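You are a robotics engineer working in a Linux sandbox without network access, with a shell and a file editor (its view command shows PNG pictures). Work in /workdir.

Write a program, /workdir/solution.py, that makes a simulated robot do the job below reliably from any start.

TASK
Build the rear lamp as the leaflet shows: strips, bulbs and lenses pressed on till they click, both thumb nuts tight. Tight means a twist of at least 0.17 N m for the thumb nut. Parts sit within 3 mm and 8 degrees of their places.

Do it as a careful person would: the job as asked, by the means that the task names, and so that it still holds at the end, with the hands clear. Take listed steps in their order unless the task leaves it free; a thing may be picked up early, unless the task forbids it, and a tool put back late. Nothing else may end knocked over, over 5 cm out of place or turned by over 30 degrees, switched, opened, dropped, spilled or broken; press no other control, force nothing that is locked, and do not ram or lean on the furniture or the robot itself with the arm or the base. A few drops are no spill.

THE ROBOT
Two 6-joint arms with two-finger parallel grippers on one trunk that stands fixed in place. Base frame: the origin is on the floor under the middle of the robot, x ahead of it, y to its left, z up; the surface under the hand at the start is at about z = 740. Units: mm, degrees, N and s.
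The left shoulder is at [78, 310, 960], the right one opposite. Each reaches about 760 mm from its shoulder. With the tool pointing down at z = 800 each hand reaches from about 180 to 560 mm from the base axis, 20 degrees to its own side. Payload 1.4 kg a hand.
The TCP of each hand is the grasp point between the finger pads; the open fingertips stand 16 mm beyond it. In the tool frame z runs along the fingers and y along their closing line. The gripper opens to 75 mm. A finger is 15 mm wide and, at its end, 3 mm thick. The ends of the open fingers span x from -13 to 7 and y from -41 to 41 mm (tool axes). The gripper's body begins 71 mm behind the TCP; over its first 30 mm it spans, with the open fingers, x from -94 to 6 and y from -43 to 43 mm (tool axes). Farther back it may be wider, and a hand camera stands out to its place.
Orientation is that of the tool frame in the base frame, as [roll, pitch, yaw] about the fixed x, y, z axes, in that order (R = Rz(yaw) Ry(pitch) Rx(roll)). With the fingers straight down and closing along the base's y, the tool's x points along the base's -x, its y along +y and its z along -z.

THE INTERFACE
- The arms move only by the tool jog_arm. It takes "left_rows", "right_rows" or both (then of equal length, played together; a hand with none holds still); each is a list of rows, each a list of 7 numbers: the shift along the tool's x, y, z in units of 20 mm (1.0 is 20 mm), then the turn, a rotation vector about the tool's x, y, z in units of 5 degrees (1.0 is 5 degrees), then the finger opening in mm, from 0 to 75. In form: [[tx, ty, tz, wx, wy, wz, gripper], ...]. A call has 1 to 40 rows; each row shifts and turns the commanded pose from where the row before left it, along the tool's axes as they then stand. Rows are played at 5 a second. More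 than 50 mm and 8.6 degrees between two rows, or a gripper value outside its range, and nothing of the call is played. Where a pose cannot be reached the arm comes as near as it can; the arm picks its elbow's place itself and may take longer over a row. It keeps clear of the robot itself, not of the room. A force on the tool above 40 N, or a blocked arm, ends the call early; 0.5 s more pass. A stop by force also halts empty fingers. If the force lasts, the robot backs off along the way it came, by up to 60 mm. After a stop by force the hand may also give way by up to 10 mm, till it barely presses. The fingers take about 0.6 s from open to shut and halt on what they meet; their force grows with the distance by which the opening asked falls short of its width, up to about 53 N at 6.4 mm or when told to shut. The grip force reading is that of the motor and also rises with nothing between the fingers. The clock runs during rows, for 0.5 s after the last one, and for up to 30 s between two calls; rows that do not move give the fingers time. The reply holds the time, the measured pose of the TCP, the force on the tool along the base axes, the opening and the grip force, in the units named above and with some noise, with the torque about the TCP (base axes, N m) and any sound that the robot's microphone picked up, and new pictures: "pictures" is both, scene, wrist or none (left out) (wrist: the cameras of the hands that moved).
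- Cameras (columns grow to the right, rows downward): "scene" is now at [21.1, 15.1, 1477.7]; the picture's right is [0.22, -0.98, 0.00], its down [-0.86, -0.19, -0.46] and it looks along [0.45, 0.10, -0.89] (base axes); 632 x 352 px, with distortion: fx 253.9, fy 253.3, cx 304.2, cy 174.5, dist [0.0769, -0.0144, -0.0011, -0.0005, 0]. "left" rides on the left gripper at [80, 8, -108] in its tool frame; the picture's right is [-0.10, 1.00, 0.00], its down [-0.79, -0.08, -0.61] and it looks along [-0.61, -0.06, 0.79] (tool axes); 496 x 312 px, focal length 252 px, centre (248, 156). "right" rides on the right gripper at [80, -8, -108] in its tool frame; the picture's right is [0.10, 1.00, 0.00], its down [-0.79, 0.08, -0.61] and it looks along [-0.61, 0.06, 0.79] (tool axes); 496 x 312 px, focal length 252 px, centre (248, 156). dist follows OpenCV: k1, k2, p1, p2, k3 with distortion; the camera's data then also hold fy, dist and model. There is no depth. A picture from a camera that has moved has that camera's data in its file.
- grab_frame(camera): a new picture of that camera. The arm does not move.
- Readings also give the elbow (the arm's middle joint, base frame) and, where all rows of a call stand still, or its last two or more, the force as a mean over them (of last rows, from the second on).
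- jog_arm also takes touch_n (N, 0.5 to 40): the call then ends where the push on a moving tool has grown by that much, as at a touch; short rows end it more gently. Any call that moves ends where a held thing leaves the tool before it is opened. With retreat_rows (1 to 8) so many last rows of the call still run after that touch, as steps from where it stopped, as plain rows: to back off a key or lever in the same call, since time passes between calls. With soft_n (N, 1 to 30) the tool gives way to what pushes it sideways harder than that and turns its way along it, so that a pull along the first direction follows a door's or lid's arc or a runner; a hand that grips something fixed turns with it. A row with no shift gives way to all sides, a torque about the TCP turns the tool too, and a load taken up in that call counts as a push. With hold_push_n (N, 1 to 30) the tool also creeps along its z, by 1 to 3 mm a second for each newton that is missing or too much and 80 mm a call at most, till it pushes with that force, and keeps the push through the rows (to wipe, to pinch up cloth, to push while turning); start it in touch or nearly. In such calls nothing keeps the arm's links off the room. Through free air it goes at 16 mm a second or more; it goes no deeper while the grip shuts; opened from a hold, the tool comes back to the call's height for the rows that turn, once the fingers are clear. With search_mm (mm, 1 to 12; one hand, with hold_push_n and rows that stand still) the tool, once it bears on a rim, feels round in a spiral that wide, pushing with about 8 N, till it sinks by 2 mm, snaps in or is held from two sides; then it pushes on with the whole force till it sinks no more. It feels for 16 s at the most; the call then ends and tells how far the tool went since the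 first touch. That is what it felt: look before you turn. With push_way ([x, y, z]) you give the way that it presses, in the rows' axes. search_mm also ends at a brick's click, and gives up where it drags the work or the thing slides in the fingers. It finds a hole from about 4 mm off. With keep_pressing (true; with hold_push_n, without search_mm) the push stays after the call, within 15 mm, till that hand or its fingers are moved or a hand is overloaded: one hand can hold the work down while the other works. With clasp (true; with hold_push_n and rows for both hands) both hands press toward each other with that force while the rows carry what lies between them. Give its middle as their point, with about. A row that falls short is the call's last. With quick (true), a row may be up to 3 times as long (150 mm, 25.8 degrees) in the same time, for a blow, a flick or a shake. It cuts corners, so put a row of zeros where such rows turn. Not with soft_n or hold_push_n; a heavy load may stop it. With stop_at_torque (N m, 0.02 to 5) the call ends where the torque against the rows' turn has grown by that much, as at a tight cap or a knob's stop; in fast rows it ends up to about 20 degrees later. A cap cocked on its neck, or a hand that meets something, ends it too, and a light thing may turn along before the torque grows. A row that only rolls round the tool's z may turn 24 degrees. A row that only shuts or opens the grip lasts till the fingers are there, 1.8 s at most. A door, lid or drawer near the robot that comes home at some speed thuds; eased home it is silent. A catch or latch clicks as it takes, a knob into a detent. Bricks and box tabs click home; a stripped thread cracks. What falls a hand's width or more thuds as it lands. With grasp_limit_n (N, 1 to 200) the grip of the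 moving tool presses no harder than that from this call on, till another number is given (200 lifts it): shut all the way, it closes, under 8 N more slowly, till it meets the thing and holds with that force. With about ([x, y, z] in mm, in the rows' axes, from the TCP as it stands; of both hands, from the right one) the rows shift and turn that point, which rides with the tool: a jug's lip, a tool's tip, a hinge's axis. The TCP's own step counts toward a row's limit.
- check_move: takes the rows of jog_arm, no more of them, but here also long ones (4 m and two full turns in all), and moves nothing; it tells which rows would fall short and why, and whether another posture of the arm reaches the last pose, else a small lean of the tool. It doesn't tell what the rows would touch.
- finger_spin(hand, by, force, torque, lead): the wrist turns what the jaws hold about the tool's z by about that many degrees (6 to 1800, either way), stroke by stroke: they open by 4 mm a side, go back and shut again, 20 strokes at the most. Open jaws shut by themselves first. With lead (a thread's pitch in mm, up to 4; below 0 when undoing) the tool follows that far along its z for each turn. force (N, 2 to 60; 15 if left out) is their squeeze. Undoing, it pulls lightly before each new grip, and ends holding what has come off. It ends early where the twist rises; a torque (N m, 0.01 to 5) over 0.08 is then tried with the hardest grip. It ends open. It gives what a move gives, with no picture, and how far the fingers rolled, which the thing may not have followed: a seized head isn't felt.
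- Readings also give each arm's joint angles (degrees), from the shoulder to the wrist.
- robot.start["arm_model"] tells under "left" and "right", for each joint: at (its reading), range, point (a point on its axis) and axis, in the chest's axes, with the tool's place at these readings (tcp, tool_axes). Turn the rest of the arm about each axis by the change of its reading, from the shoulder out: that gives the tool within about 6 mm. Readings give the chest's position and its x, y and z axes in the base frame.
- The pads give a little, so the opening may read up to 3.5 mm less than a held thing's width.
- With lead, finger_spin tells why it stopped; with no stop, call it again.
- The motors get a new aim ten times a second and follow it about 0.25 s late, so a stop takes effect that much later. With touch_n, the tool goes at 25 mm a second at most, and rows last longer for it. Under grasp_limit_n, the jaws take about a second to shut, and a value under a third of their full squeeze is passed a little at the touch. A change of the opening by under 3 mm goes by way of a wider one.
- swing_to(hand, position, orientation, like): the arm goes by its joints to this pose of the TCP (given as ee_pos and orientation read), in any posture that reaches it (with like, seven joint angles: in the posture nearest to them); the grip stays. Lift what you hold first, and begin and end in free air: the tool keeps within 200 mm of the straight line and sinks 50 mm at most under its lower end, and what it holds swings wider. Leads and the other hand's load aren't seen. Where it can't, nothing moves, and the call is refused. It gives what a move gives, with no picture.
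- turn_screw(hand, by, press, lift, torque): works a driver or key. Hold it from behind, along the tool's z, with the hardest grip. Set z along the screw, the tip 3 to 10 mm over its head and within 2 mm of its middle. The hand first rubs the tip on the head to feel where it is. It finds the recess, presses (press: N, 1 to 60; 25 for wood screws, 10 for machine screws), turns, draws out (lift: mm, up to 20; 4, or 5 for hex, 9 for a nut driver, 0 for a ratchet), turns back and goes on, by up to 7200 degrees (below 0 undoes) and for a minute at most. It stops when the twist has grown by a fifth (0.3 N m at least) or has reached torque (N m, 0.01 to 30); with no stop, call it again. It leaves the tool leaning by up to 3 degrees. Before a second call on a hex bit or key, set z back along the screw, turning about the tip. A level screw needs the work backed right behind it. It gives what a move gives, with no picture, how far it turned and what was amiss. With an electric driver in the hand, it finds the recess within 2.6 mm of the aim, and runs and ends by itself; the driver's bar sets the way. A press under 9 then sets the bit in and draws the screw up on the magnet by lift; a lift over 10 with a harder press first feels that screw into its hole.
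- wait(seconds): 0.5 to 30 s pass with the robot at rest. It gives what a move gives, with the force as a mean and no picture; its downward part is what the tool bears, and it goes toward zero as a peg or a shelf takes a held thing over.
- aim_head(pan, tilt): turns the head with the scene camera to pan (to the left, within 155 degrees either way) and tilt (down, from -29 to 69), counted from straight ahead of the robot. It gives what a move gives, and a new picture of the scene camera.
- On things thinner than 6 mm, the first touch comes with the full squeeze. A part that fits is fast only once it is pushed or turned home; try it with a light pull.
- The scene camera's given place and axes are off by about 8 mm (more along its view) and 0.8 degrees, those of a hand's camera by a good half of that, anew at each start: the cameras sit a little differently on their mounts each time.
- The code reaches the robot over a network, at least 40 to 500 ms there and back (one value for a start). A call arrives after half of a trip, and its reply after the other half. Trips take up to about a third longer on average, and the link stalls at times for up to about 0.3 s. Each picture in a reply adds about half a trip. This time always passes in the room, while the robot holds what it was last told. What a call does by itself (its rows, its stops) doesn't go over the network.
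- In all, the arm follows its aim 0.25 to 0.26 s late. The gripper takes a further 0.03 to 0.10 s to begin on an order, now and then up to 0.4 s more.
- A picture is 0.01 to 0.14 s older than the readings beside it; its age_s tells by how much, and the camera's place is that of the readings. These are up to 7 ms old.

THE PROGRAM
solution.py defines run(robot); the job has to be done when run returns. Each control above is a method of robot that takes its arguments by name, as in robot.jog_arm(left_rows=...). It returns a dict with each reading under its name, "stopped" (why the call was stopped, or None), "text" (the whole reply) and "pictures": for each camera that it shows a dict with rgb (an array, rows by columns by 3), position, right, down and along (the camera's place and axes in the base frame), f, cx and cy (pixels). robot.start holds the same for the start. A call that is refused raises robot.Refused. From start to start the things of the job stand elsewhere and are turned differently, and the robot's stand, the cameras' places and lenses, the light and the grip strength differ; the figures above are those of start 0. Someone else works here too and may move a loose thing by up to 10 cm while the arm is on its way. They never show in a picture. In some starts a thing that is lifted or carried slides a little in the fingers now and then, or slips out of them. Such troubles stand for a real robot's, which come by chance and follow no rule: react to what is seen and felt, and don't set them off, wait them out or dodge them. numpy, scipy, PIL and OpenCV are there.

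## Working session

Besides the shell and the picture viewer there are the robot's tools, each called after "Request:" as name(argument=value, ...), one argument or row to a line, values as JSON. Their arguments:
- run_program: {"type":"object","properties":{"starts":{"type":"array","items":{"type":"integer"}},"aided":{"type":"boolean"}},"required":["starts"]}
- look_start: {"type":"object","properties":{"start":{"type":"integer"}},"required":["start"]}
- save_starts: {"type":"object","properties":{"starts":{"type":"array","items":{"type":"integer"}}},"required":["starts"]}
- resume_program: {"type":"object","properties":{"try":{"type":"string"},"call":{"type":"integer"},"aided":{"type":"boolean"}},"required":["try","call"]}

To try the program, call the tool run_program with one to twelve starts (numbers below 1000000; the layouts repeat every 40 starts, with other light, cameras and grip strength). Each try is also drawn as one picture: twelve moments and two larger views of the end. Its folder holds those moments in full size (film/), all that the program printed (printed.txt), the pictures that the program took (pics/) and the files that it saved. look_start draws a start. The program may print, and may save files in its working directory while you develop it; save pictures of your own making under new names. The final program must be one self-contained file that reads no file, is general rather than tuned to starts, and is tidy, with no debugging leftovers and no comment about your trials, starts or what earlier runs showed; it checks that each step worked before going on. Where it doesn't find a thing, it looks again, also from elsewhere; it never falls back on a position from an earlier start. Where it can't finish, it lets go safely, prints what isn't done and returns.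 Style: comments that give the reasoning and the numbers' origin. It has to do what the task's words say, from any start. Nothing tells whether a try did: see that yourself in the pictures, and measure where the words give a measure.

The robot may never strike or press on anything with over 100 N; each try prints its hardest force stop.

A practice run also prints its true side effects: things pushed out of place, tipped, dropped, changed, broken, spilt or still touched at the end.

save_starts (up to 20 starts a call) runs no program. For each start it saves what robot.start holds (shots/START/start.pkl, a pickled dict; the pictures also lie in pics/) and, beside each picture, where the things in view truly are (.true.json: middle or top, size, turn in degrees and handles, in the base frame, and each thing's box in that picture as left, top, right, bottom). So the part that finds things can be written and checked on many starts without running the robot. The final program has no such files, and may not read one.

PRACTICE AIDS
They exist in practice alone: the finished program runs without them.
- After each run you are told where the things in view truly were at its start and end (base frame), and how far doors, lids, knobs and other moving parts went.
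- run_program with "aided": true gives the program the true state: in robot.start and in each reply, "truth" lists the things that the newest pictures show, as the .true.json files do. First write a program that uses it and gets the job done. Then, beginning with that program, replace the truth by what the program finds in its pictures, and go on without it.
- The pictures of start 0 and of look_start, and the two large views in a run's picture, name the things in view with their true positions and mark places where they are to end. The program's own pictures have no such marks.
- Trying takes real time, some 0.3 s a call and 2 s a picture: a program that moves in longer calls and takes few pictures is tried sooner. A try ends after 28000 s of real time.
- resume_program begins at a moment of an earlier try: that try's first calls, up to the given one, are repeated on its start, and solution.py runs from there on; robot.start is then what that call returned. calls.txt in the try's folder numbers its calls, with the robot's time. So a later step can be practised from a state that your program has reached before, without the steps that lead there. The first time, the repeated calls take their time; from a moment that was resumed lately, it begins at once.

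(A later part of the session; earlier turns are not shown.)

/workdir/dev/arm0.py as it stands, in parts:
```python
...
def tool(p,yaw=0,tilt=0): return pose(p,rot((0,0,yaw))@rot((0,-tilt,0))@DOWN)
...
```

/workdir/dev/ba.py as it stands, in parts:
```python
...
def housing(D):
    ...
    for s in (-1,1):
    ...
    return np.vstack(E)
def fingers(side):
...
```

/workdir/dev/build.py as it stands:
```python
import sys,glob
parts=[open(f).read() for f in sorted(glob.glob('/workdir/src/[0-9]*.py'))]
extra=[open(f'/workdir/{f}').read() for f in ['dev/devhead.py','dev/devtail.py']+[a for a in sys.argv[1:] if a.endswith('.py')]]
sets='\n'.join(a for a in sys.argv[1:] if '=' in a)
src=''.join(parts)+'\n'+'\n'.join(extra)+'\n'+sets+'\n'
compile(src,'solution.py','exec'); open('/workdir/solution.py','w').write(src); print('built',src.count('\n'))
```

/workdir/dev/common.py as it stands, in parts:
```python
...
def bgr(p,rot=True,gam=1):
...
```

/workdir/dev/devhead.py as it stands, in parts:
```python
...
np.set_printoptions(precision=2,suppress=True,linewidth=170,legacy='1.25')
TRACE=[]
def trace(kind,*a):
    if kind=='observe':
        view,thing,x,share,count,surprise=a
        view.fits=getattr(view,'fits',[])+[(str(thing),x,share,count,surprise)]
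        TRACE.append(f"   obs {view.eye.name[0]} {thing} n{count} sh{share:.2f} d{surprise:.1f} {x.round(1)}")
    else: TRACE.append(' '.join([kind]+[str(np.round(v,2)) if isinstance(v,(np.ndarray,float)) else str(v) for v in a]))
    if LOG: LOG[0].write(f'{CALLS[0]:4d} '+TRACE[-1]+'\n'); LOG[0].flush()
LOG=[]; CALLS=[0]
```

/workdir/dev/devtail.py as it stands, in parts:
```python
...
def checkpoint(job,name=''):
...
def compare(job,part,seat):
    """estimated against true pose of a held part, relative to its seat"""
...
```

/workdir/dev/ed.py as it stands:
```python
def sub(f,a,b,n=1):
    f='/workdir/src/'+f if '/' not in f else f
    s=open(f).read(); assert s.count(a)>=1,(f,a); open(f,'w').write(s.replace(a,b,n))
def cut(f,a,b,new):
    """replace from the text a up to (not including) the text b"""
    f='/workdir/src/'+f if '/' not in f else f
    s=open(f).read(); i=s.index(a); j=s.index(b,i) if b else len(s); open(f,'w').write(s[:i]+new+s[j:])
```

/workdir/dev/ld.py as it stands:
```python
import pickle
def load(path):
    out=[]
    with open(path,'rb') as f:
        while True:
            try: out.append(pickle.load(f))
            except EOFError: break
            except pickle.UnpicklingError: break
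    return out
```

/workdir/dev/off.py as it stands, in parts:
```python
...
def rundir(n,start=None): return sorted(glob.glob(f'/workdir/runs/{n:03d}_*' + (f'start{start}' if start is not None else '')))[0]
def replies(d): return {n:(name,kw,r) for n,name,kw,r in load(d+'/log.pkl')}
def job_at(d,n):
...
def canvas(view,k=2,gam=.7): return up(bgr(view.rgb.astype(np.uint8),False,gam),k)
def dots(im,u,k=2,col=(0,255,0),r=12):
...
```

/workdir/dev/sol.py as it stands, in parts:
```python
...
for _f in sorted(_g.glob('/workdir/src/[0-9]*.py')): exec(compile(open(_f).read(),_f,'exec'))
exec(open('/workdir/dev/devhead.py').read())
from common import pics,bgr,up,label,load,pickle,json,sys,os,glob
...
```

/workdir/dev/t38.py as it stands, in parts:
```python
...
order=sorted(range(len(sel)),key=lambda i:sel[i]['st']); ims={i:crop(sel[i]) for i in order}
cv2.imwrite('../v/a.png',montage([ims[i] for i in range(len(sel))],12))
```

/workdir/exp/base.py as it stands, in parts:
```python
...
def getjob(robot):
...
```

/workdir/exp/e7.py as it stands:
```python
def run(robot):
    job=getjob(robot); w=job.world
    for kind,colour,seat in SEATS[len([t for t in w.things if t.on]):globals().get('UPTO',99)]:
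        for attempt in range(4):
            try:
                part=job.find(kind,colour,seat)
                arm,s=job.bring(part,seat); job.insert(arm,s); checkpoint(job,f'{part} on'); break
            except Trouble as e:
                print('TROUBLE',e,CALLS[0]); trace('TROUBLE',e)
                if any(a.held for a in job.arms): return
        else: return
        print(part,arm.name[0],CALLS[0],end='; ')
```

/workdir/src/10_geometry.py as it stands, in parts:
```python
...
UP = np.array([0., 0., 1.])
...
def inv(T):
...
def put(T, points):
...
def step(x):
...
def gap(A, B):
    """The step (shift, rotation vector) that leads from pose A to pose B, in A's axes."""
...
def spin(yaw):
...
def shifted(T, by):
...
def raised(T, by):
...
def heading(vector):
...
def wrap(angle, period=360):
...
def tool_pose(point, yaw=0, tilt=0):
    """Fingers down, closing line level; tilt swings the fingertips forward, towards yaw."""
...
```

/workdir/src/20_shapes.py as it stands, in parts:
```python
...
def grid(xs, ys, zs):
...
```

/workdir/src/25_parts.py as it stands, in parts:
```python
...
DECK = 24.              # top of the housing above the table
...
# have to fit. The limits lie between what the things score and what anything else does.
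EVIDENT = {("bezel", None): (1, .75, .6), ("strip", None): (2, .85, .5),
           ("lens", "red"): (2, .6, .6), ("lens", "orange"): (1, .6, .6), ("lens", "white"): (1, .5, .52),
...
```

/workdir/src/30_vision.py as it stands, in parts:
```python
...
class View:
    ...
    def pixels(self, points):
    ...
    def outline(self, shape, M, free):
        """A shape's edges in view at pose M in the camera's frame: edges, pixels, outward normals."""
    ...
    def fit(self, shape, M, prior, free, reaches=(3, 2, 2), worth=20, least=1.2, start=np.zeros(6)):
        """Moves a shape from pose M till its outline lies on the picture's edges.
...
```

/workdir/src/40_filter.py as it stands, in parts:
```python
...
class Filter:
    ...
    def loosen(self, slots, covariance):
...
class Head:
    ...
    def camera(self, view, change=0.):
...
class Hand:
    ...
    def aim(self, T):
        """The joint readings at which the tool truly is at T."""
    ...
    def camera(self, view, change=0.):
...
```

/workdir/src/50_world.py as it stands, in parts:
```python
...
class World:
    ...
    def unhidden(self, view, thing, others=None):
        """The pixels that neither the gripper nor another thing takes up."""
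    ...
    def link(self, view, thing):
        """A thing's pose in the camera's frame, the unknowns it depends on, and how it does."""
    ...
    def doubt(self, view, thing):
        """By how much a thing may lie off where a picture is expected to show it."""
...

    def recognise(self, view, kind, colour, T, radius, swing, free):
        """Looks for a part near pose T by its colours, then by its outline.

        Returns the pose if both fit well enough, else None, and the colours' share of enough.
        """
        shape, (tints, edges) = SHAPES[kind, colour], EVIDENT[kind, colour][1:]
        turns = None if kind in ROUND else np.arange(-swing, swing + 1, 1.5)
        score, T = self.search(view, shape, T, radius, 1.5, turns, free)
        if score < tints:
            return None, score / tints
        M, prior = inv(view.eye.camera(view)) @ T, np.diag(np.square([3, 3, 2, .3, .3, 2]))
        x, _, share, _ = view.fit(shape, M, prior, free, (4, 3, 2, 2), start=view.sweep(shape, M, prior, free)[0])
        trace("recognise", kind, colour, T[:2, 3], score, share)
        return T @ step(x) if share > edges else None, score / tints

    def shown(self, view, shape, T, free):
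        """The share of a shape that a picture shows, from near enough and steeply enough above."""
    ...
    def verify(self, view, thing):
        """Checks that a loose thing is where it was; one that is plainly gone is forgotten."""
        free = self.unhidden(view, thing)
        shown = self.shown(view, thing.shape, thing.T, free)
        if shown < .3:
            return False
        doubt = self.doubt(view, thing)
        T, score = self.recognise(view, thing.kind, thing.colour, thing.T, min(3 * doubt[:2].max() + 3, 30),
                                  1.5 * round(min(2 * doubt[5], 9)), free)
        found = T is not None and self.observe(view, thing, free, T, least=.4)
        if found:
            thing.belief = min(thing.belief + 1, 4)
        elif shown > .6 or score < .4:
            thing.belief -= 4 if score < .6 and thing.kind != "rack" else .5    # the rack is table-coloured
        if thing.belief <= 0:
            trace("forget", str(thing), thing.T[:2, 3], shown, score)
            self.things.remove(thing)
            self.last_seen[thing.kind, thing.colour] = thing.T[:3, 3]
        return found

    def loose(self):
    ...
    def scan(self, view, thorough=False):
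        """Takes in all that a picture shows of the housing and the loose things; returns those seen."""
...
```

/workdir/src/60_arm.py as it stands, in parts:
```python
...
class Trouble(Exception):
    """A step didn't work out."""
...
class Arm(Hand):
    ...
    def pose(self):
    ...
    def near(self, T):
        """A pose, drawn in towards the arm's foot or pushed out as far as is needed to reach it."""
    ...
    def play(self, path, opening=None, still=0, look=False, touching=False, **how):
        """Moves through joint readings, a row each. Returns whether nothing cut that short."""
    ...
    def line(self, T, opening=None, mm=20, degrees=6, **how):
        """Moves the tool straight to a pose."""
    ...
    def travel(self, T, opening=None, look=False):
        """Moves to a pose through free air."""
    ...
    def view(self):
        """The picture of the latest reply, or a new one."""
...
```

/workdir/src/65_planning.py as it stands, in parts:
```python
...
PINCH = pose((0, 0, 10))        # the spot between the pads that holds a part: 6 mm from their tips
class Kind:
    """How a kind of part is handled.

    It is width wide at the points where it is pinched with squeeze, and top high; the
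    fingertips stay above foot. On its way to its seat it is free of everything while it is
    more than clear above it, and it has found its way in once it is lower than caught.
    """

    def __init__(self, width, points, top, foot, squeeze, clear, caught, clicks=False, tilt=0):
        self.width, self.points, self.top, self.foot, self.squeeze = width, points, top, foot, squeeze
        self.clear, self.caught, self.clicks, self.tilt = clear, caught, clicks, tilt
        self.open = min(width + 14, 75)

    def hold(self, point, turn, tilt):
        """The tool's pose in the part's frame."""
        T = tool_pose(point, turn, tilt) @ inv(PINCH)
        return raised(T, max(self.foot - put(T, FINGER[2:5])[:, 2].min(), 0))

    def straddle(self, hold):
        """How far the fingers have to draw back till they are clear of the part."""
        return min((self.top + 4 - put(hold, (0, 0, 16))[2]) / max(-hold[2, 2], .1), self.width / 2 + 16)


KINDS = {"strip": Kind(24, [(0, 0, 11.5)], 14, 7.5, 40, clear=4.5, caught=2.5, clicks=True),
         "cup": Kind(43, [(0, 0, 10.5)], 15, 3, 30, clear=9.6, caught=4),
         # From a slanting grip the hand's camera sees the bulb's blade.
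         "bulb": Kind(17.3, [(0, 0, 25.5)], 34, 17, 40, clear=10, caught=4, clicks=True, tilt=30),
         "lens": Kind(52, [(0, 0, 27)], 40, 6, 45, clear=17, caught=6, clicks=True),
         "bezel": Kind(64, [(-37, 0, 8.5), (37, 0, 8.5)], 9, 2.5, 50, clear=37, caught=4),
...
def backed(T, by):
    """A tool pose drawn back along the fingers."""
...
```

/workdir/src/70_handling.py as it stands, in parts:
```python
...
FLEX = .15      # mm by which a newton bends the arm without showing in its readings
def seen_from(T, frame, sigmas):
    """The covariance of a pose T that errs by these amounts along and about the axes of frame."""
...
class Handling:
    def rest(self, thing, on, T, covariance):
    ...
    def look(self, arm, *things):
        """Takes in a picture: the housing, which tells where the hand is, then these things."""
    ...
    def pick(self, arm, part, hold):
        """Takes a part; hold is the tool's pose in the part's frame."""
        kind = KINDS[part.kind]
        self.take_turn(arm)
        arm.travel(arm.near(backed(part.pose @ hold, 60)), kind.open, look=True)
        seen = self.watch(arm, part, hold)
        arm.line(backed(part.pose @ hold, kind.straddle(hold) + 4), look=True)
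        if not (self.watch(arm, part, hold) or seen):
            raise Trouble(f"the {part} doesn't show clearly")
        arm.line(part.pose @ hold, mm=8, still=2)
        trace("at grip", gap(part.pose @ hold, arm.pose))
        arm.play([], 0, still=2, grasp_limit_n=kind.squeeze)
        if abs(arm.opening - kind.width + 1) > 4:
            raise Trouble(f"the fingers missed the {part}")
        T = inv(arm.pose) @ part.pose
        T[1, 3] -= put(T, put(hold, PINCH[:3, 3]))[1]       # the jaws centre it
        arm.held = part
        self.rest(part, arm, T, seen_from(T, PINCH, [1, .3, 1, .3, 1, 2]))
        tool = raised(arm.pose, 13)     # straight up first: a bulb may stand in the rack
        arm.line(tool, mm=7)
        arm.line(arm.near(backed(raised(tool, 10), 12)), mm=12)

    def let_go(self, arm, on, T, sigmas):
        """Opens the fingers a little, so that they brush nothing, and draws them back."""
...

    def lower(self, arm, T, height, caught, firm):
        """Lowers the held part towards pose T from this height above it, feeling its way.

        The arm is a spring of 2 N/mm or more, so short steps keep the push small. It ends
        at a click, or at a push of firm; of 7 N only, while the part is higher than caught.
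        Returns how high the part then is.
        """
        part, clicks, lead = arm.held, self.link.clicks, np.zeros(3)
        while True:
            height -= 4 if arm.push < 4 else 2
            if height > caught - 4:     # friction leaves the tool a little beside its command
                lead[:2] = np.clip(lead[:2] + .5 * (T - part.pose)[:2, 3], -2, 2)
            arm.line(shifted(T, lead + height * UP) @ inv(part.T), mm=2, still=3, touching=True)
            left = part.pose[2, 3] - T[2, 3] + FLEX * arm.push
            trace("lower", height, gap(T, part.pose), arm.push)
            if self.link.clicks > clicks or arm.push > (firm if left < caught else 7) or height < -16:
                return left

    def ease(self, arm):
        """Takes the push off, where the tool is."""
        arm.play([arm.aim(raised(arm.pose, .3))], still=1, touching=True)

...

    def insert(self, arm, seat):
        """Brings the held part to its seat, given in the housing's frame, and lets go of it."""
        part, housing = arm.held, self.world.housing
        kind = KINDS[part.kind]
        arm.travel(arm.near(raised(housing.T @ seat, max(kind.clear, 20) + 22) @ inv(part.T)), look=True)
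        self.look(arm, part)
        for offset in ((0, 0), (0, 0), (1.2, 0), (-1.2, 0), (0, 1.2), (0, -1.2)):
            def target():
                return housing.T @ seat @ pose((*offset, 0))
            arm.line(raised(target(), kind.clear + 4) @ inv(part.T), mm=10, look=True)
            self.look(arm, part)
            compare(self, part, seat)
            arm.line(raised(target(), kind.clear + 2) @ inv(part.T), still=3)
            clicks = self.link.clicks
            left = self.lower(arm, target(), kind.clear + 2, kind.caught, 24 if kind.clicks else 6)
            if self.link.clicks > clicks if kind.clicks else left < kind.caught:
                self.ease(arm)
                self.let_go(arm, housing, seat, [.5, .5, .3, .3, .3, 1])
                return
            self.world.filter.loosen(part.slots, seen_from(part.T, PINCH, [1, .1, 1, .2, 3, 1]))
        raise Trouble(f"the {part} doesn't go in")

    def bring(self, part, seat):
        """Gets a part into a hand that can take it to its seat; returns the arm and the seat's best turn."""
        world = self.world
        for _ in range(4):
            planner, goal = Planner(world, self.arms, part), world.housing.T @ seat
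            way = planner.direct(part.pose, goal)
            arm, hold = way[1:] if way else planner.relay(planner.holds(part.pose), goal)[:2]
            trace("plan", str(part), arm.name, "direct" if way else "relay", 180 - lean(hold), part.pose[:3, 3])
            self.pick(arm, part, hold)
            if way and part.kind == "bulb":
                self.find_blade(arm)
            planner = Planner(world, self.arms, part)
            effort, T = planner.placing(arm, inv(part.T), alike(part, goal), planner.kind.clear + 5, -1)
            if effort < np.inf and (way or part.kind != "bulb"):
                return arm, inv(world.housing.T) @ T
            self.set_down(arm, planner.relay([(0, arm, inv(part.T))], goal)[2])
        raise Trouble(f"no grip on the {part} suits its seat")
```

View /workdir/v/a.png

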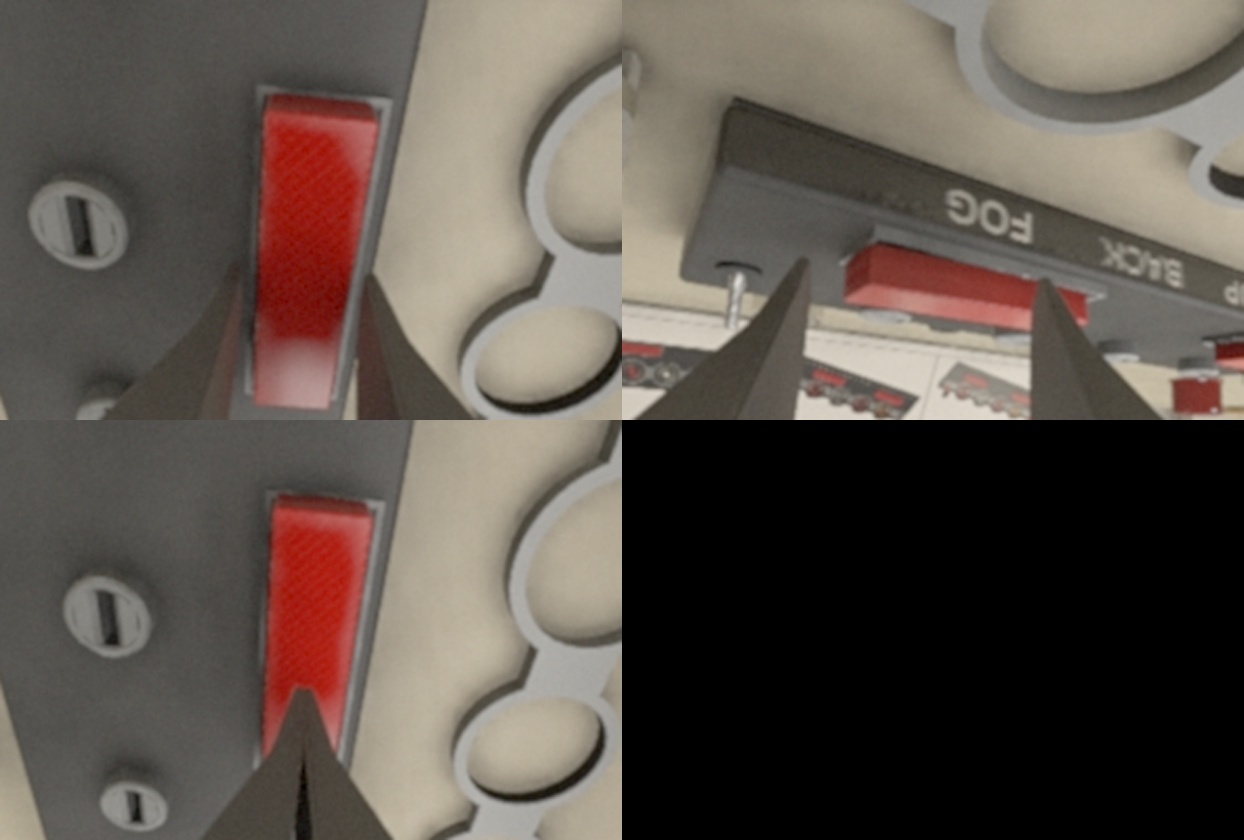

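```bash
cd /workdir && cat > exp/e9.py <<'E'
def tr(job,name): return [(t['centre'],t['yaw']) for t in job.link.reply.get('truth') or [] if t['name'].endswith(name)]
def run(robot):
    job=getjob(robot); w=job.world; arm=job.right; part=arm.held; arm.sent=arm.q; seat=w.housing.T@pose((100,-41,DECK))@spin(180)
    if abs(wrap(heading(seat[:3,0])-heading(part.pose[:3,0])))>90: seat=seat@spin(180)
    for k in range(2):
        t0=job.link.reply['t']; r0=time.time()
        arm.play([],still=3,touching=True,hold_push_n=10,search_mm=4)
        r=job.link.reply; print(r['t']-t0,round(time.time()-r0),[l for l in r['text'].split('\n') if not l.startswith(('left','right_','chest','head','t:'))],gap(seat,part.pose),r['right_force'])
        arm.play([],still=3,touching=True); print(gap(seat,part.pose),arm.push)
        if job.link.clicks: break
E
python dev/build.py exp/base.py exp/e9.py "RESUME='/workdir/runs/019_start0/ck_58.pkl'"
```

```text
built 1778
```

Request:
resume_program(
  try="019_start0",
  call=64,
  aided=true,
)

```text
start 0: the program ran to its end; ended at 179 s after 4 calls; force stops 0; side effects: rl housing is still touched; rl strip1 is still touched; picture: runs/021_start0/film.png
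truly, at the start (base frame, mm): lamp housing middle [435.0, 150.0, 764.0], turned -90.0 degrees; reflector cup middle [550.0, 251.0, 747.0], turned -39.0 degrees; reflector cup middle [522.0, 471.0, 747.0], turned 138.0 degrees; reflector cup middle [577.0, -154.0, 747.0], turned -86.0 degrees; reflector cup middle [578.0, 25.0, 747.0], turned 146.0 degrees; bezel middle [299.0, 129.0, 744.0], turned 91.0 degrees; orange bulb middle [336.0, -102.0, 757.0], turned 132.0 degrees; orange lens middle [431.0, 419.0, 760.0], turned -159.0 degrees; red bulb middle [556.0, -266.0, 757.0], turned -157.0 degrees; red lens middle [618.0, 500.0, 760.0], turned -163.0 degrees; white bulb middle [375.0, -73.0, 757.0], turned 111.0 degrees; clear lens middle [252.0, 453.0, 760.0], turned 125.0 degrees; red bulb middle [379.0, -198.0, 757.0], turned -54.0 degrees; red lens middle [463.0, 556.0, 760.0], turned 178.0 degrees; thumb nut middle [533.0, 118.0, 747.0], turned 91.0 degrees; reflex strip middle [357.0, 574.0, 747.0], turned 152.0 degrees
truly, at the end (base frame, mm): lamp housing middle [435.0, 150.0, 764.0], turned -90.0 degrees; reflector cup middle [550.0, 251.0, 747.0], turned -39.0 degrees; reflector cup middle [522.0, 471.0, 747.0], turned 138.0 degrees; bezel middle [299.0, 129.0, 744.0], turned 91.0 degrees; orange bulb middle [336.0, -102.0, 757.0], turned 132.0 degrees; orange lens middle [431.0, 419.0, 760.0], turned -159.0 degrees; red bulb middle [556.0, -266.0, 757.0], turned -157.0 degrees; red lens middle [618.0, 500.0, 760.0], turned -163.0 degrees; white bulb middle [375.0, -73.0, 757.0], turned 111.0 degrees; clear lens middle [252.0, 453.0, 760.0], turned 125.0 degrees; red lens middle [463.0, 556.0, 760.0], turned 178.0 degrees; thumb nut middle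 [533.0, 118.0, 747.0], turned 91.0 degrees; reflex strip middle [394.0, 250.0, 771.0], turned 90.0 degrees; thumb nut middle [249.0, -111.0, 747.0], turned 52.0 degrees; reflex strip middle [394.0, 49.0, 772.0], turned 90.0 degrees; leaflet middle [742.0, 118.0, 873.0], turned -84.0 degrees
13.899999999999977 17 ["right joints allow a turn about the tool's z of: [160.0, -70.0]", 'the right tool went since the first touch: [-0.1, 1.5, 0.2]', 'stopped in row 3 (right hand): it sank and bears again, or is held from two sides; the commanded pose is now the measured one'] [ 1.09 -0.21  0.7   0.44 -1.04 -0.53] [-4.4, -4.0, 0.5]
[ 1.2  -0.41  0.5   0.44 -1.04 -0.43] 0.68
17.099999999999994 17 ["right joints allow a turn about the tool's z of: [160.0, -70.0]", 'the right tool went since the first touch: [0.0, -0.1, 0.1]'] [ 0.62 -0.42 -1.69  0.14 -1.73 -0.03] [-1.9, -1.0, 9.2]
[ 0.62 -0.52 -1.69  0.14 -1.73 -0.03] 9.6
```

```bash
cd /workdir/dev && export OMP_NUM_THREADS=1 && python - <<'E'
from common import *
def show(run,ns,s):
    R={n:r for n,name,kw,r in load(f'/workdir/runs/{run}/log.pkl')}
    for n in ns:
        r=R[n]; F=np.array(r.get(s+'_mean force',r[s+'_force'])); M=np.array(r[s+'_wrist_torque'])
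        if F[2]>2.5: print(run[:3],n,r[s+'_ee_pos'],r[s+'_orientation'],F.round(1),M,'lever x,y',(np.array([-M[1],M[0]])/F[2]*1000).round())
show('019_start0',[61,62,64,68,72,73,74,76,79,84,85,87,90,95,96,98,101,106,107,109,112,117,118],'right'); show('021_start0',[3,4],'right')
E
grep -E "^ +(7[0-9]|8[0-9]|9[0-9]|1[01][0-9]) (lower|   obs r strip)" ../runs/019_start0/trace.txt | awk '!/lower -(7|9|11|13|15)/' | cut -c1-100
```

```text
019 61 [394.7, 44.7, 786.9] [178.9, -1.2, -90.4] [0.8 2.  3.8] [-0.14  0.    0.02] lever x,y [ -0. -37.]
019 62 [394.5, 44.1, 785.0] [178.8, -1.3, -90.4] [-0.8  1.2  7.8] [ 0.   -0.06  0.02] lever x,y [8. 0.]
019 64 [394.4, 44.0, 784.4] [178.8, -1.4, -90.5] [ 0.1  2.5 11.8] [0.03 0.   0.04] lever x,y [-0.  3.]
019 68 [394.3, 43.5, 782.8] [178.8, -1.6, -90.4] [-2.  -0.1 18.7] [0.35 0.02 0.  ] lever x,y [-1. 19.]
019 72 [393.9, 46.6, 785.2] [179.0, 1.6, -90.3] [5.  5.6 4.5] [-0.02  0.06 -0.02] lever x,y [-13.  -4.]
019 73 [393.9, 46.4, 784.8] [179.0, 1.6, -90.3] [4.1 5.3 7.1] [-0.03  0.13 -0.02] lever x,y [-18.  -4.]
019 74 [393.6, 46.8, 784.3] [179.0, 1.6, -90.3] [0.7 1.3 7.2] [-0.06  0.16 -0.03] lever x,y [-22.  -8.]
019 76 [393.4, 46.2, 783.4] [179.1, 1.5, -90.3] [-1.1 -0.6 11.1] [-0.01  0.14  0.01] lever x,y [-13.  -1.]
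019 79 [393.6, 45.6, 782.2] [179.1, 1.2, -90.3] [-1.7 -1.  16.8] [-0.03  0.15  0.01] lever x,y [-9. -2.]
019 85 [393.5, 46.4, 784.3] [178.9, 1.5, -90.6] [-2.  -1.5  6.8] [ 0.    0.05 -0.01] lever x,y [-7.  0.]
019 87 [393.5, 46.4, 783.4] [178.8, 1.4, -90.6] [-2.  -1.4 10.9] [-0.01  0.11  0.03] lever x,y [-10.  -1.]
019 90 [393.3, 45.9, 782.4] [179.0, 1.3, -90.6] [ 1.9  3.8 18.1] [-0.07  0.25  0.02] lever x,y [-14.  -4.]
019 95 [393.6, 46.6, 785.4] [179.0, 1.8, -90.6] [3.  3.8 3. ] [-0.02  0.07  0.04] lever x,y [-23.  -7.]
019 96 [393.6, 46.0, 784.6] [179.1, 1.8, -90.6] [2.4 3.  7.5] [-0.07  0.1   0.  ] lever x,y [-13.  -9.]
019 98 [393.3, 45.9, 783.6] [179.2, 1.7, -90.5] [-1.9 -1.5 10.6] [0.01 0.13 0.  ] lever x,y [-12.   1.]
019 101 [393.4, 45.2, 782.2] [179.4, 1.4, -90.6] [ 1.8  3.5 19.1] [-0.09  0.27 -0.03] lever x,y [-14.  -5.]
019 107 [393.0, 46.6, 784.4] [178.6, 2.0, -90.7] [2.2 3.1 7.5] [-0.03  0.1   0.02] lever x,y [-13.  -4.]
019 109 [392.7, 47.1, 783.7] [178.6, 1.9, -90.7] [ 1.1  1.7 10.7] [-0.03  0.13  0.  ] lever x,y [-12.  -3.]
019 112 [393.2, 46.1, 782.3] [178.8, 1.7, -90.7] [ 2.1  3.9 18.3] [-0.12  0.21  0.02] lever x,y [-11.  -7.]
019 117 [394.1, 47.1, 784.7] [178.9, 2.4, -90.7] [-3.2 -3.3  4. ] [0.02 0.06 0.03] lever x,y [-15.   5.]
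019 118 [394.3, 46.3, 784.0] [178.9, 2.4, -90.7] [ 3.   4.6 10.2] [-0.06  0.19 -0.03] lever x,y [-19.  -6.]
  71 lower 2.5 [ 0.94  0.52  1.88  0.02 -0.1  -0.02] -0.5
  72 lower -1.5 [ 0.51  0.32  0.7  -0.08 -0.1  -0.02] 4.5
  73 lower -3.5 [ 0.3   0.32  0.3  -0.08 -0.1  -0.02] 7.07
  74 lower -5.5 [ 0.69  0.63 -0.2  -0.08 -0.1  -0.03] 7.25
  80 lower -17.5 [-0.68  0.73 -2.5  -0.18  0.3  -0.03] 19.24
  81    obs r strip n73 sh0.68 d0.5 [-0.  -0.   0.1  0.  -0.3  0.4]
  83 lower 2.5 [-0.91  0.7   2.58  0.05 -0.16  0.05] -0.28
  84 lower -1.5 [-1.03  0.32  0.58  0.05 -0.16  0.05] 1.32
  85 lower -5.5 [-1.46  0.31 -0.1  -0.05 -0.16  0.05] 6.79
  91 lower -17.5 [-2.27  0.52 -2.38 -0.15  0.04  0.04] 20.75
  92    obs r strip n73 sh0.67 d0.4 [-0.3 -0.   0.4 -0.   0.4 -0.1]
  94 lower 2.5 [ 0.25 -0.04  3.81  0.05  0.26  0.1 ] 0.16
  95 lower -1.5 [ 1.32  0.49  1.34 -0.05 -0.14  0.1 ] 3.01
  96 lower -5.5 [ 0.69  0.49  0.56 -0.15 -0.14  0.1 ] 7.49
 102 lower -17.5 [-0.29  0.61 -2.   -0.55  0.26  0.08] 20.85
 103    obs r strip n73 sh0.71 d0.4 [-0.2  0.   0.3 -0.   0.2  0.2]
 105 lower 2.5 [ 0.69 -1.23  4.33  0.16 -0.14 -0.13] 0.31
 106 lower -1.5 [ 0.   -1.18  1.34  0.16 -0.04 -0.13] 1.18
 107 lower -5.5 [-0.53 -0.85  0.35  0.16 -0.03 -0.03] 7.47
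 113 lower -17.5 [-1.38 -1.16 -2.14  0.06  0.36 -0.14] 19.06
 114    obs r strip n73 sh0.81 d1.1 [-0.9 -0.   1.1  0.1  0.9 -0.3]
 116 lower 2.5 [ 0.09  1.28  4.01  0.07  0.14 -0.21] 0.27
 117 lower -1.5 [ 0.36  1.32  2.59  0.17  0.24 -0.3 ] 3.99
 118 lower -5.5 [-0.47  1.13  1.9   0.17  0.24 -0.3 ] 10.24Traceback (most recent call last):
  File "<stdin>", line 7, in <module>
  File "<stdin>", line 5, in show
KeyError: 3
```

```bash
cd /workdir && cat > exp/e8.py <<'E'
def tr(job,name): return [(t['centre'],t['yaw'],t['foot_top_z']) for t in job.link.reply.get('truth') or [] if t['name'].endswith(name) and t['centre'][1]<150]
def run(robot):
    job=getjob(robot); w=job.world; arm=job.right; part=arm.held; arm.sent=arm.q; seat=w.housing.T@pose((100,-41,DECK))@spin(180)
    if abs(wrap(heading(seat[:3,0])-heading(part.pose[:3,0])))>90: seat=seat@spin(180)
    job.ease(arm); w.filter.loosen(part.slots, seen_from(part.T, PINCH, [1, .1, 1, .2, 3, 1]))
    arm.line(raised(seat,8.5)@inv(part.T),mm=10,look=True); job.look(arm,part)
    seat=seat@pose((1,0,0)); arm.line(raised(seat,6.5)@inv(part.T),still=3)
    job.lower(arm,seat,6.5,2.5,9); print(gap(seat,part.pose),arm.push,job.link.clicks)
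    arm.play([],look=True,touching=True); job.look(arm,part); print(gap(seat,part.pose),tr(job,'strip'))
    job.ease(arm); tool=arm.pose
    arm.play([],32,still=3); arm.held=None; T=inv(w.housing.T)@tool@part.T; job.rest(part,w.housing,T,np.eye(6))
    arm.line(backed(tool,20),mm=10)
    c=seat
    arm.travel(tool_pose(c[:3,3]+(35,0,25),10,0),75,look=True); print(tr(job,'strip'))
    arm.travel(tool_pose(c[:3,3]+(-10,0,25),10,40),75,look=True); print(tr(job,'strip'))
    arm.travel(tool_pose(c[:3,3]+(0,-30,25),90,35),75,look=True); print(tr(job,'strip'))
    checkpoint(job,'seen')
E
python dev/build.py exp/base.py exp/e8.py "RESUME='/workdir/runs/019_start0/ck_58.pkl'"
```

```text
built 1785
```

Request:
resume_program(
  try="019_start0",
  call=64,
  aided=true,
)

```text
start 0: the program ran to its end; ended at 171 s after 14 calls; force stops 0; side effects: rl housing is still touched; picture: runs/022_start0/film.png
truly, at the start (base frame, mm): lamp housing middle [435.0, 150.0, 764.0], turned -90.0 degrees; reflector cup middle [550.0, 251.0, 747.0], turned -39.0 degrees; reflector cup middle [522.0, 471.0, 747.0], turned 138.0 degrees; reflector cup middle [577.0, -154.0, 747.0], turned -86.0 degrees; reflector cup middle [578.0, 25.0, 747.0], turned 146.0 degrees; bezel middle [299.0, 129.0, 744.0], turned 91.0 degrees; orange bulb middle [336.0, -102.0, 757.0], turned 132.0 degrees; orange lens middle [431.0, 419.0, 760.0], turned -159.0 degrees; red bulb middle [556.0, -266.0, 757.0], turned -157.0 degrees; red lens middle [618.0, 500.0, 760.0], turned -163.0 degrees; white bulb middle [375.0, -73.0, 757.0], turned 111.0 degrees; clear lens middle [252.0, 453.0, 760.0], turned 125.0 degrees; red bulb middle [379.0, -198.0, 757.0], turned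 -54.0 degrees; red lens middle [463.0, 556.0, 760.0], turned 178.0 degrees; thumb nut middle [533.0, 118.0, 747.0], turned 91.0 degrees; reflex strip middle [357.0, 574.0, 747.0], turned 152.0 degrees
truly, at the end (base frame, mm): lamp housing middle [435.0, 150.0, 764.0], turned -90.0 degrees; reflector cup middle [550.0, 251.0, 747.0], turned -39.0 degrees; reflector cup middle [522.0, 471.0, 747.0], turned 138.0 degrees; reflector cup middle [578.0, 25.0, 747.0], turned 146.0 degrees; bezel middle [299.0, 129.0, 744.0], turned 91.0 degrees; orange bulb middle [336.0, -102.0, 757.0], turned 132.0 degrees; orange lens middle [431.0, 419.0, 760.0], turned -159.0 degrees; red lens middle [618.0, 500.0, 760.0], turned -163.0 degrees; white bulb middle [375.0, -73.0, 757.0], turned 111.0 degrees; clear lens middle [252.0, 453.0, 760.0], turned 125.0 degrees; red bulb middle [379.0, -198.0, 757.0], turned -54.0 degrees; red lens middle [463.0, 556.0, 760.0], turned 178.0 degrees; thumb nut middle [533.0, 118.0, 747.0], turned 91.0 degrees; reflex strip middle [394.0, 250.0, 771.0], turned 90.0 degrees; thumb nut middle [249.0, -111.0, 747.0], turned 52.0 degrees; reflex strip middle [394.0, 50.0, 771.0], turned 90.0 degrees
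[ 0.3   1.19  0.08  0.23  0.   -0.09] 9.56 0
[-0.14 -0.17  1.48 -0.03  0.16 -0.25] [([394.0, 50.0, 772.0], 90.0, [765.0, 779.0])]
[([394.0, 50.0, 771.0], 90.0, [764.0, 778.0])]
[([394.0, 50.0, 771.0], 90.0, [764.0, 778.0])]
[([394.0, 50.0, 771.0], 90.0, [764.0, 778.0])]
```

```bash
cd /workdir/dev && export OMP_NUM_THREADS=1 && python - <<'E'
from off import *
d=rundir(22); R=replies(d); ims=[]
for n,(name,kw,r) in R.items():
    if 'right' in r['pictures'] and n: ims.append(cv2.resize(bgr(r['pictures']['right'],False,.6)[10:210,100:396],None,fx=2.1,fy=2.1,interpolation=cv2.INTER_CUBIC))
cv2.imwrite('../v/a.png',montage(ims[-4:],2))
E
```

```text
(no output)
```

View /workdir/v/a.png

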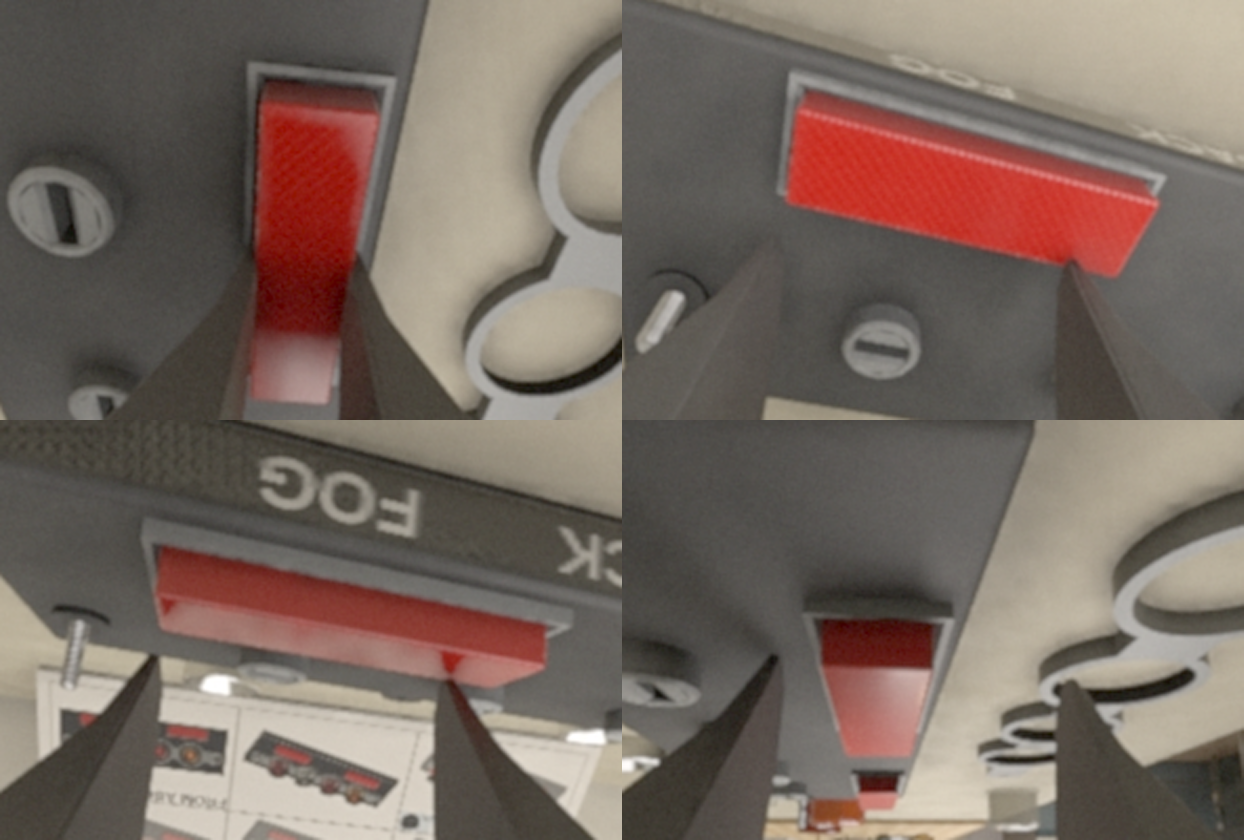

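```bash
cd /workdir/dev && export OMP_NUM_THREADS=1 && cat > t40.py <<'E'
from off import *
def free_fit(job,arm,r,part):
    job.link.reply=r; v=arm.view(); w=job.world; H=w.housing
    M=inv(arm.camera(v))@H.T; free=w.unhidden(v,H)
    x,P,sh,n=v.fit(H.shape,M,np.diag(np.square([5,5,5,2,2,2])),free,(5,4,3,2,2,2),worth=60); M=M@step(x)
    tool=inv(M)@inv(arm.mount); Mp=inv(arm.mount)@part.T
    y,Q,sh2,n2=v.fit(part.shape,Mp,np.diag(np.square([3,3,3,3,3,3])),v.inner,(4,3,2,2,2)); T=part.T@step(y)
    G=tool@T
    print('  housing',x.round(1),round(sh,2),'tips',put(tool,grid((-4.4,6.5),(-13,13),[16]))[:,2]-DECK,'strip',G[:3,3]-(0,0,DECK),'z axis',np.degrees(G[:2,2]).round(1),'tips over strip',put(inv(T),grid([0],(-12,12),[16]))[:,2],'sd',np.sqrt(np.diag(Q)).round(1))
for run,side,ns in ((19,'left',[42]),(19,'right',[58,69,81]),(18,'left',[87,117,128])):
    d=rundir(run); R=replies(d)
    for n in ns:
        job=job_at(d,n); arm=getattr(job,side); print(run,n,end=''); free_fit(job,arm,R[n][2],arm.held)
job=job_at(rundir(19),58); R=replies(rundir(22)); ns=[n for n in R if 'right' in R[n][2]['pictures']]
for n in ns[:3]: print(22,n,end=''); free_fit(job,job.right,R[n][2],job.right.held)
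E
python t40.py
```

```text
19 42  housing [ 0.1  0.1  0.2  0.4 -0.3 -0. ] 0.92 tips [18.53 18.62 18.34 18.43] strip [-98.49 -39.91   9.47] z axis [-0.1  0.8] tips over strip [8.94 9.08] sd [0.4 0.2 0.7 1.  0.4 0.1]
19 58  housing [ 0.3 -0.2  0.8  0.7  0.3  0.2] 0.78 tips [14.92 15.13 15.22 15.44] strip [100.24 -39.51  10.39] z axis [-1.1  1.4] tips over strip [4.92 4.6 ] sd [0.4 0.2 0.7 1.1 0.4 0.1]
19 69  housing [ 0.3 -0.4  1.1  0.7  0.3  0.3] 0.79 tips [12.29 12.55 12.6  12.86] strip [102.61 -38.7   10.94] z axis [-4.3  0.8] tips over strip [1.77 1.73] sd [0.4 0.3 0.6 1.1 0.3 0.1]
19 81  housing [ 0.4 -0.4  0.9  0.9  0.3  0.3] 0.76 tips [12.67 12.44 12.88 12.65] strip [ 98.28 -40.03   8.82] z axis [-0.4  0.7] tips over strip [3.91 3.81] sd [0.5 0.2 0.7 1.  0.4 0.1]
18 87  housing [-0.   0.1  0.2  0.5 -0.4 -0.1] 0.96 tips [17.01 17.11 16.77 16.87] strip [-100.09  -40.42   12.47] z axis [1.2 0.5] tips over strip [4.48 4.46] sd [0.4 0.2 0.6 1.1 0.4 0.1]
18 117  housing [ 0.4  0.5 -0.6  1.  -0.  -0. ] 0.89 tips [14.01 13.99 13.44 13.42] strip [ 98.47 -40.85  11.09] z axis [0.6 1. ] tips over strip [2.69 2.58] sd [0.4 0.3 0.6 1.2 0.3 0.1]
18 128  housing [-0.3  0.6 -0.2  0.8 -0.1 -0.1] 0.9 tips [11.13 11.04 10.66 10.57] strip [100.51 -42.67   7.71] z axis [-0.1  0.3] tips over strip [3.3  2.99] sd [0.4 0.3 0.7 1.1 0.4 0.1]
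22 60  housing [-1.5 -0.8  0.4  0.6  0.2  0.1] 0.8 tips [7.12 7.34 7.37 7.58] strip [102.81 -39.98   4.62] z axis [-3.4 -0.3] tips over strip [2.61 2.96] sd [0.4 0.2 0.6 1.  0.3 0.1]
22 66  housing [-1.6 -2.3 -0.3  0.5  0.4  0.4] 0.84 tips [5.77 5.46 6.14 5.83] strip [ 98.67 -40.69   2.19] z axis [-0.2  0.7] tips over strip [3.62 3.67] sd [0.5 0.2 0.7 1.  0.3 0.1]
22 70  housing [-2.6 -1.8 -1.  -1.2  0.6  0.9] 0.6 tips [15.31 15.16 15.48 15.32] strip [107.16 -20.9    9.97] z axis [ 0.8 -1.1] tips over strip [5.44 5.32] sd [1.5 3.  2.9 2.9 2.7 1.3]
```

```bash
cd /workdir/dev && export OMP_NUM_THREADS=1 && grep -E "^ +(35|36|51|52) " ../runs/019_start0/trace.txt | grep -E "strip" | cut -c1-140; python - <<'E'
from off import *
d=rundir(19); R=replies(d); job=job_at(d,49); arm=job.right; w=job.world
part=[t for t in w.loose() if t.kind=='strip'][0]; ims=[]
for n in (51,52):
    job.link.reply=R[n][2]; v=arm.view(); free=w.unhidden(v,part); print(w.shown(v,part.shape,part.T,free),w.doubt(v,part))
    M=inv(arm.camera(v))@part.T
    print(w.recognise(v,'strip',None,part.T,6,3,free)[1],TRACE[-1])
    x,P,sh,n=v.fit(part.shape,M,np.diag(np.square([4,4,4,.3,.3,2])),free,(6,4,3,2,2)); print(x,sh,n,np.sqrt(np.diag(P)))
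    im=canvas(v,1.25); dots(im,v.outline(part.shape,M@step(x),free)[1],1.25)
    for p,_ in part.shape.probes: dots(im,v.pixels(put(M,p)),1.25,(255,0,0),20)
    ims.append(im); w.scan(v)
cv2.imwrite('../v/a.png',montage(ims,2))
E
```

```text
  35 recognise strip None [357.13 572.03] 1.0 1.0
  35    obs l strip n73 sh1.00 d1.8 [-0.3  0.4  0.1 -0.  -0.   0.2]
  36 recognise strip None [357.84 571.22] 1.0 1.0
  36    obs l strip n73 sh0.96 d3.1 [-1.   0.3  0.2  0.   0.1 -0. ]
  51 recognise strip None [ 281.15 -221.06] 0.93 0.81
  51    obs r strip n73 sh0.78 d1.6 [ 0.4  0.1 -0.  -0.   0.  -0.2]
1.0 [1.11 1.64 0.87 0.29 0.24 0.37]
1.0960982827579273 recognise strip None [ 280.12 -220.49] 0.93 0.81
[ 1.26  0.9   0.04 -0.03  0.   -0.31] 0.7945205479452055 73 [0.36 0.11 0.92 0.3  0.28 0.18]
0.8833333333333333 [0.72 1.23 0.65 0.28 0.21 0.21]
0.9605550943077474    obs r strip n73 sh0.78 d1.6 [ 0.4  0.1 -0.  -0.   0.  -0.2]
[-0.25  1.26  0.11 -0.02  0.07 -0.57] 0.821917808219178 73 [0.35 0.1  0.68 0.29 0.26 0.12]
```

View /workdir/v/a.png

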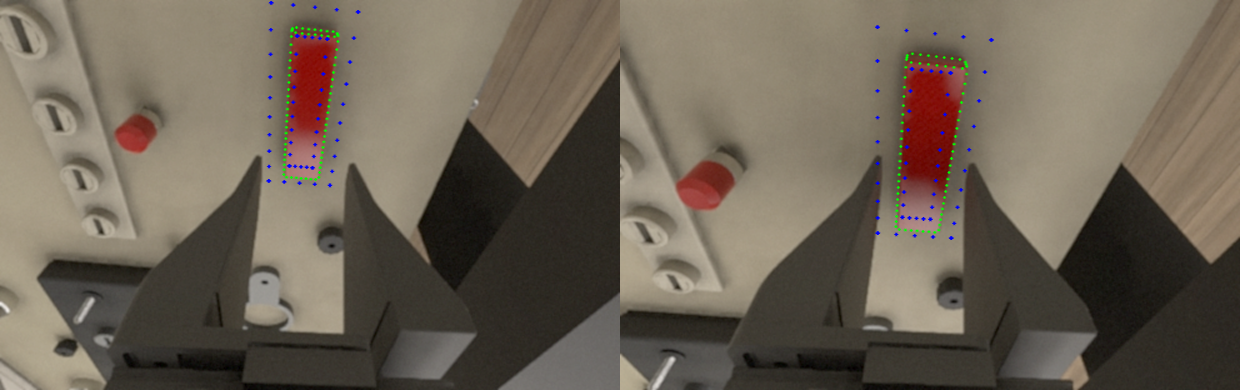

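```bash
cd /workdir && python - <<'E'
import sys; sys.path.insert(0,'/workdir/dev')
from ed import *
sub('25_parts.py','("strip", None): (2, .85, .5)','("strip", None): (2, .75, .5)')
sub('50_world.py','def recognise(self, view, kind, colour, T, radius, swing, free):','def recognise(self, view, kind, colour, T, radius, swing, free, strict=1.):')
sub('50_world.py','if score < tints:','if score < strict * tints:')
sub('50_world.py','if share > edges else None','if share > strict * edges else None')
sub('50_world.py','1.5 * round(min(2 * doubt[5], 9)), free)','1.5 * round(min(2 * doubt[5], 9)), free, .85)')
sub('65_planning.py','''more than clear above it, and it has found its way in once it is lower than caught.
''','''more than clear above it, and it has found its way in once it is lower than caught. There
    it is pushed with up to firm, which is about twice what it takes to make it click.
''')
sub('65_planning.py','clear, caught, clicks=False, tilt=0):','clear, caught, firm=6, clicks=False, tilt=0):')
sub('65_planning.py','''self.clear, self.caught, self.clicks, self.tilt = clear, caught, clicks, tilt''','''self.clear, self.caught, self.firm, self.clicks, self.tilt = clear, caught, firm, clicks, tilt''')
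sub('65_planning.py','14, 7.5, 40, clear=4.5, caught=2.5, clicks=True','14, 8, 50, clear=4.5, caught=2.5, firm=9, clicks=True')
sub('65_planning.py','caught=4, clicks=True, tilt=30','caught=4, firm=12, clicks=True, tilt=30')
sub('65_planning.py','caught=6, clicks=True','caught=6, firm=26, clicks=True')
sub('70_handling.py','[1, .3, 1, .3, 1, 2]','[1.5, .3, 1.8, .3, 1, 2]')
cut('70_handling.py','    def insert(','    def bring(','''    def feel(self, arm, push):
        """Has the hand feel round for the way in, and push on."""
        if arm.play([], still=3, touching=True, hold_push_n=push, search_mm=4):
            arm.sent = arm.aim(raised(arm.pose, -arm.push / 2))     # the command is left below the tool

    def regrip(self, arm, higher):
        part, T = arm.held, arm.held.pose
        self.ease(arm)
        arm.play([], KINDS[part.kind].width + 6, still=2, touching=True)
        arm.line(raised(arm.pose, higher), touching=True)
        arm.play([], 0, still=2, touching=True)
        part.T = inv(arm.pose) @ T

    def press(self, arm, T):
        """Puts the held part into its seat at T, from just above it. Returns whether it is in."""
        part, clicks = arm.held, self.link.clicks
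        kind = KINDS[part.kind]

        def done():
            return self.link.clicks > clicks if kind.clicks else self.height(arm, T) < kind.caught

        self.lower(arm, T, kind.clear + 2, kind.caught, kind.firm)
        if not done():
            self.feel(arm, kind.firm)
            trace("felt", gap(T, part.pose), arm.push, done())
        if not done() and part.kind == "strip" and put(inv(T) @ arm.pose, (0, 0, 16))[2] + FLEX * arm.push < 7.5:
            self.regrip(arm, 3.5)       # the fingertips may stand on the frame
            self.lower(arm, T, part.pose[2, 3] - T[2, 3], 9, kind.firm)
        return done()

    def insert(self, arm, seat):
        """Brings the held part to its seat, given in the housing's frame, and lets go of it."""
        part, housing = arm.held, self.world.housing
        kind = KINDS[part.kind]
        arm.travel(arm.near(raised(housing.T @ seat, max(kind.clear, 20) + 22) @ inv(part.T)), look=True)
        self.look(arm, part)
        for twist in (0, 0, 5, -5, 10, -10) if part.kind == "bulb" else (0, 0, 0, 0):
            arm.line(raised(housing.T @ seat @ spin(twist), kind.clear + 5) @ inv(part.T), mm=10, look=True)
            self.look(arm, part)
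            compare(self, part, seat)
            target = housing.T @ seat @ spin(twist)
            arm.line(raised(target, kind.clear + 2) @ inv(part.T), still=3)
            done = self.press(arm, target)
            self.ease(arm)
            # Pushing may shift the housing, and the part in the fingers.
            self.world.filter.loosen(housing.slots, np.diag(np.square([.5, .5, 0, 0, 0, .15])))
            if done:
                self.let_go(arm, housing, seat, [.5, .5, .3, .3, .3, 1])
                return
            self.world.filter.loosen(part.slots, seen_from(part.T, PINCH, [1, .1, 1.5, .2, 3, 1]))
            arm.line(raised(arm.pose, kind.clear + 5 - self.height(arm, target)), mm=6, touching=True)
        raise Trouble(f"the {part} doesn't go in")

''')
cut('70_handling.py','    def lower(','    def ease(','''    def height(self, arm, T):
        """How high the held part is above pose T."""
        return arm.held.pose[2, 3] - T[2, 3] + FLEX * arm.push

    def lower(self, arm, T, height, caught, firm):
        """Lowers the held part towards pose T from this height above it, feeling its way.

        The arm is a spring of about 2 N/mm, so short steps keep the push small. It ends at
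        a click, or at a push of firm; of 5 N only, while the part is higher than caught.
        """
        part, clicks, lead = arm.held, self.link.clicks, np.zeros(3)
        while True:
            height -= 4
            if height > caught - 4:     # friction leaves the tool a little beside its command
                lead[:2] = np.clip(lead[:2] + .5 * (T - part.pose)[:2, 3], -2, 2)
            arm.line(shifted(T, lead + height * UP) @ inv(part.T), mm=2.1, still=3, touching=True)
            trace("lower", height, gap(T, part.pose), arm.push)
            limit = firm if self.height(arm, T) < caught else 5
            if self.link.clicks > clicks or arm.push > limit or height < -8 - firm / 1.5:
                return

''')
sub('/workdir/dev/devhead.py',"f'{CALLS[0]:4d} '+TRACE[-1]+","f'{CALLS[0]:4d} '+TRACE[-1]+(f' [{time.time()-T0:.0f}s cpu {time.process_time():.0f}]' if kind=='CHECKPOINT' else '')+")
sub('/workdir/dev/devhead.py',"TRACE=[]","TRACE=[]; T0=time.time()")
E
python dev/build.py exp/base.py exp/e7.py UPTO=14 "RESUME='/workdir/runs/019_start0/ck_49.pkl'"
```

```text
built 1816
```

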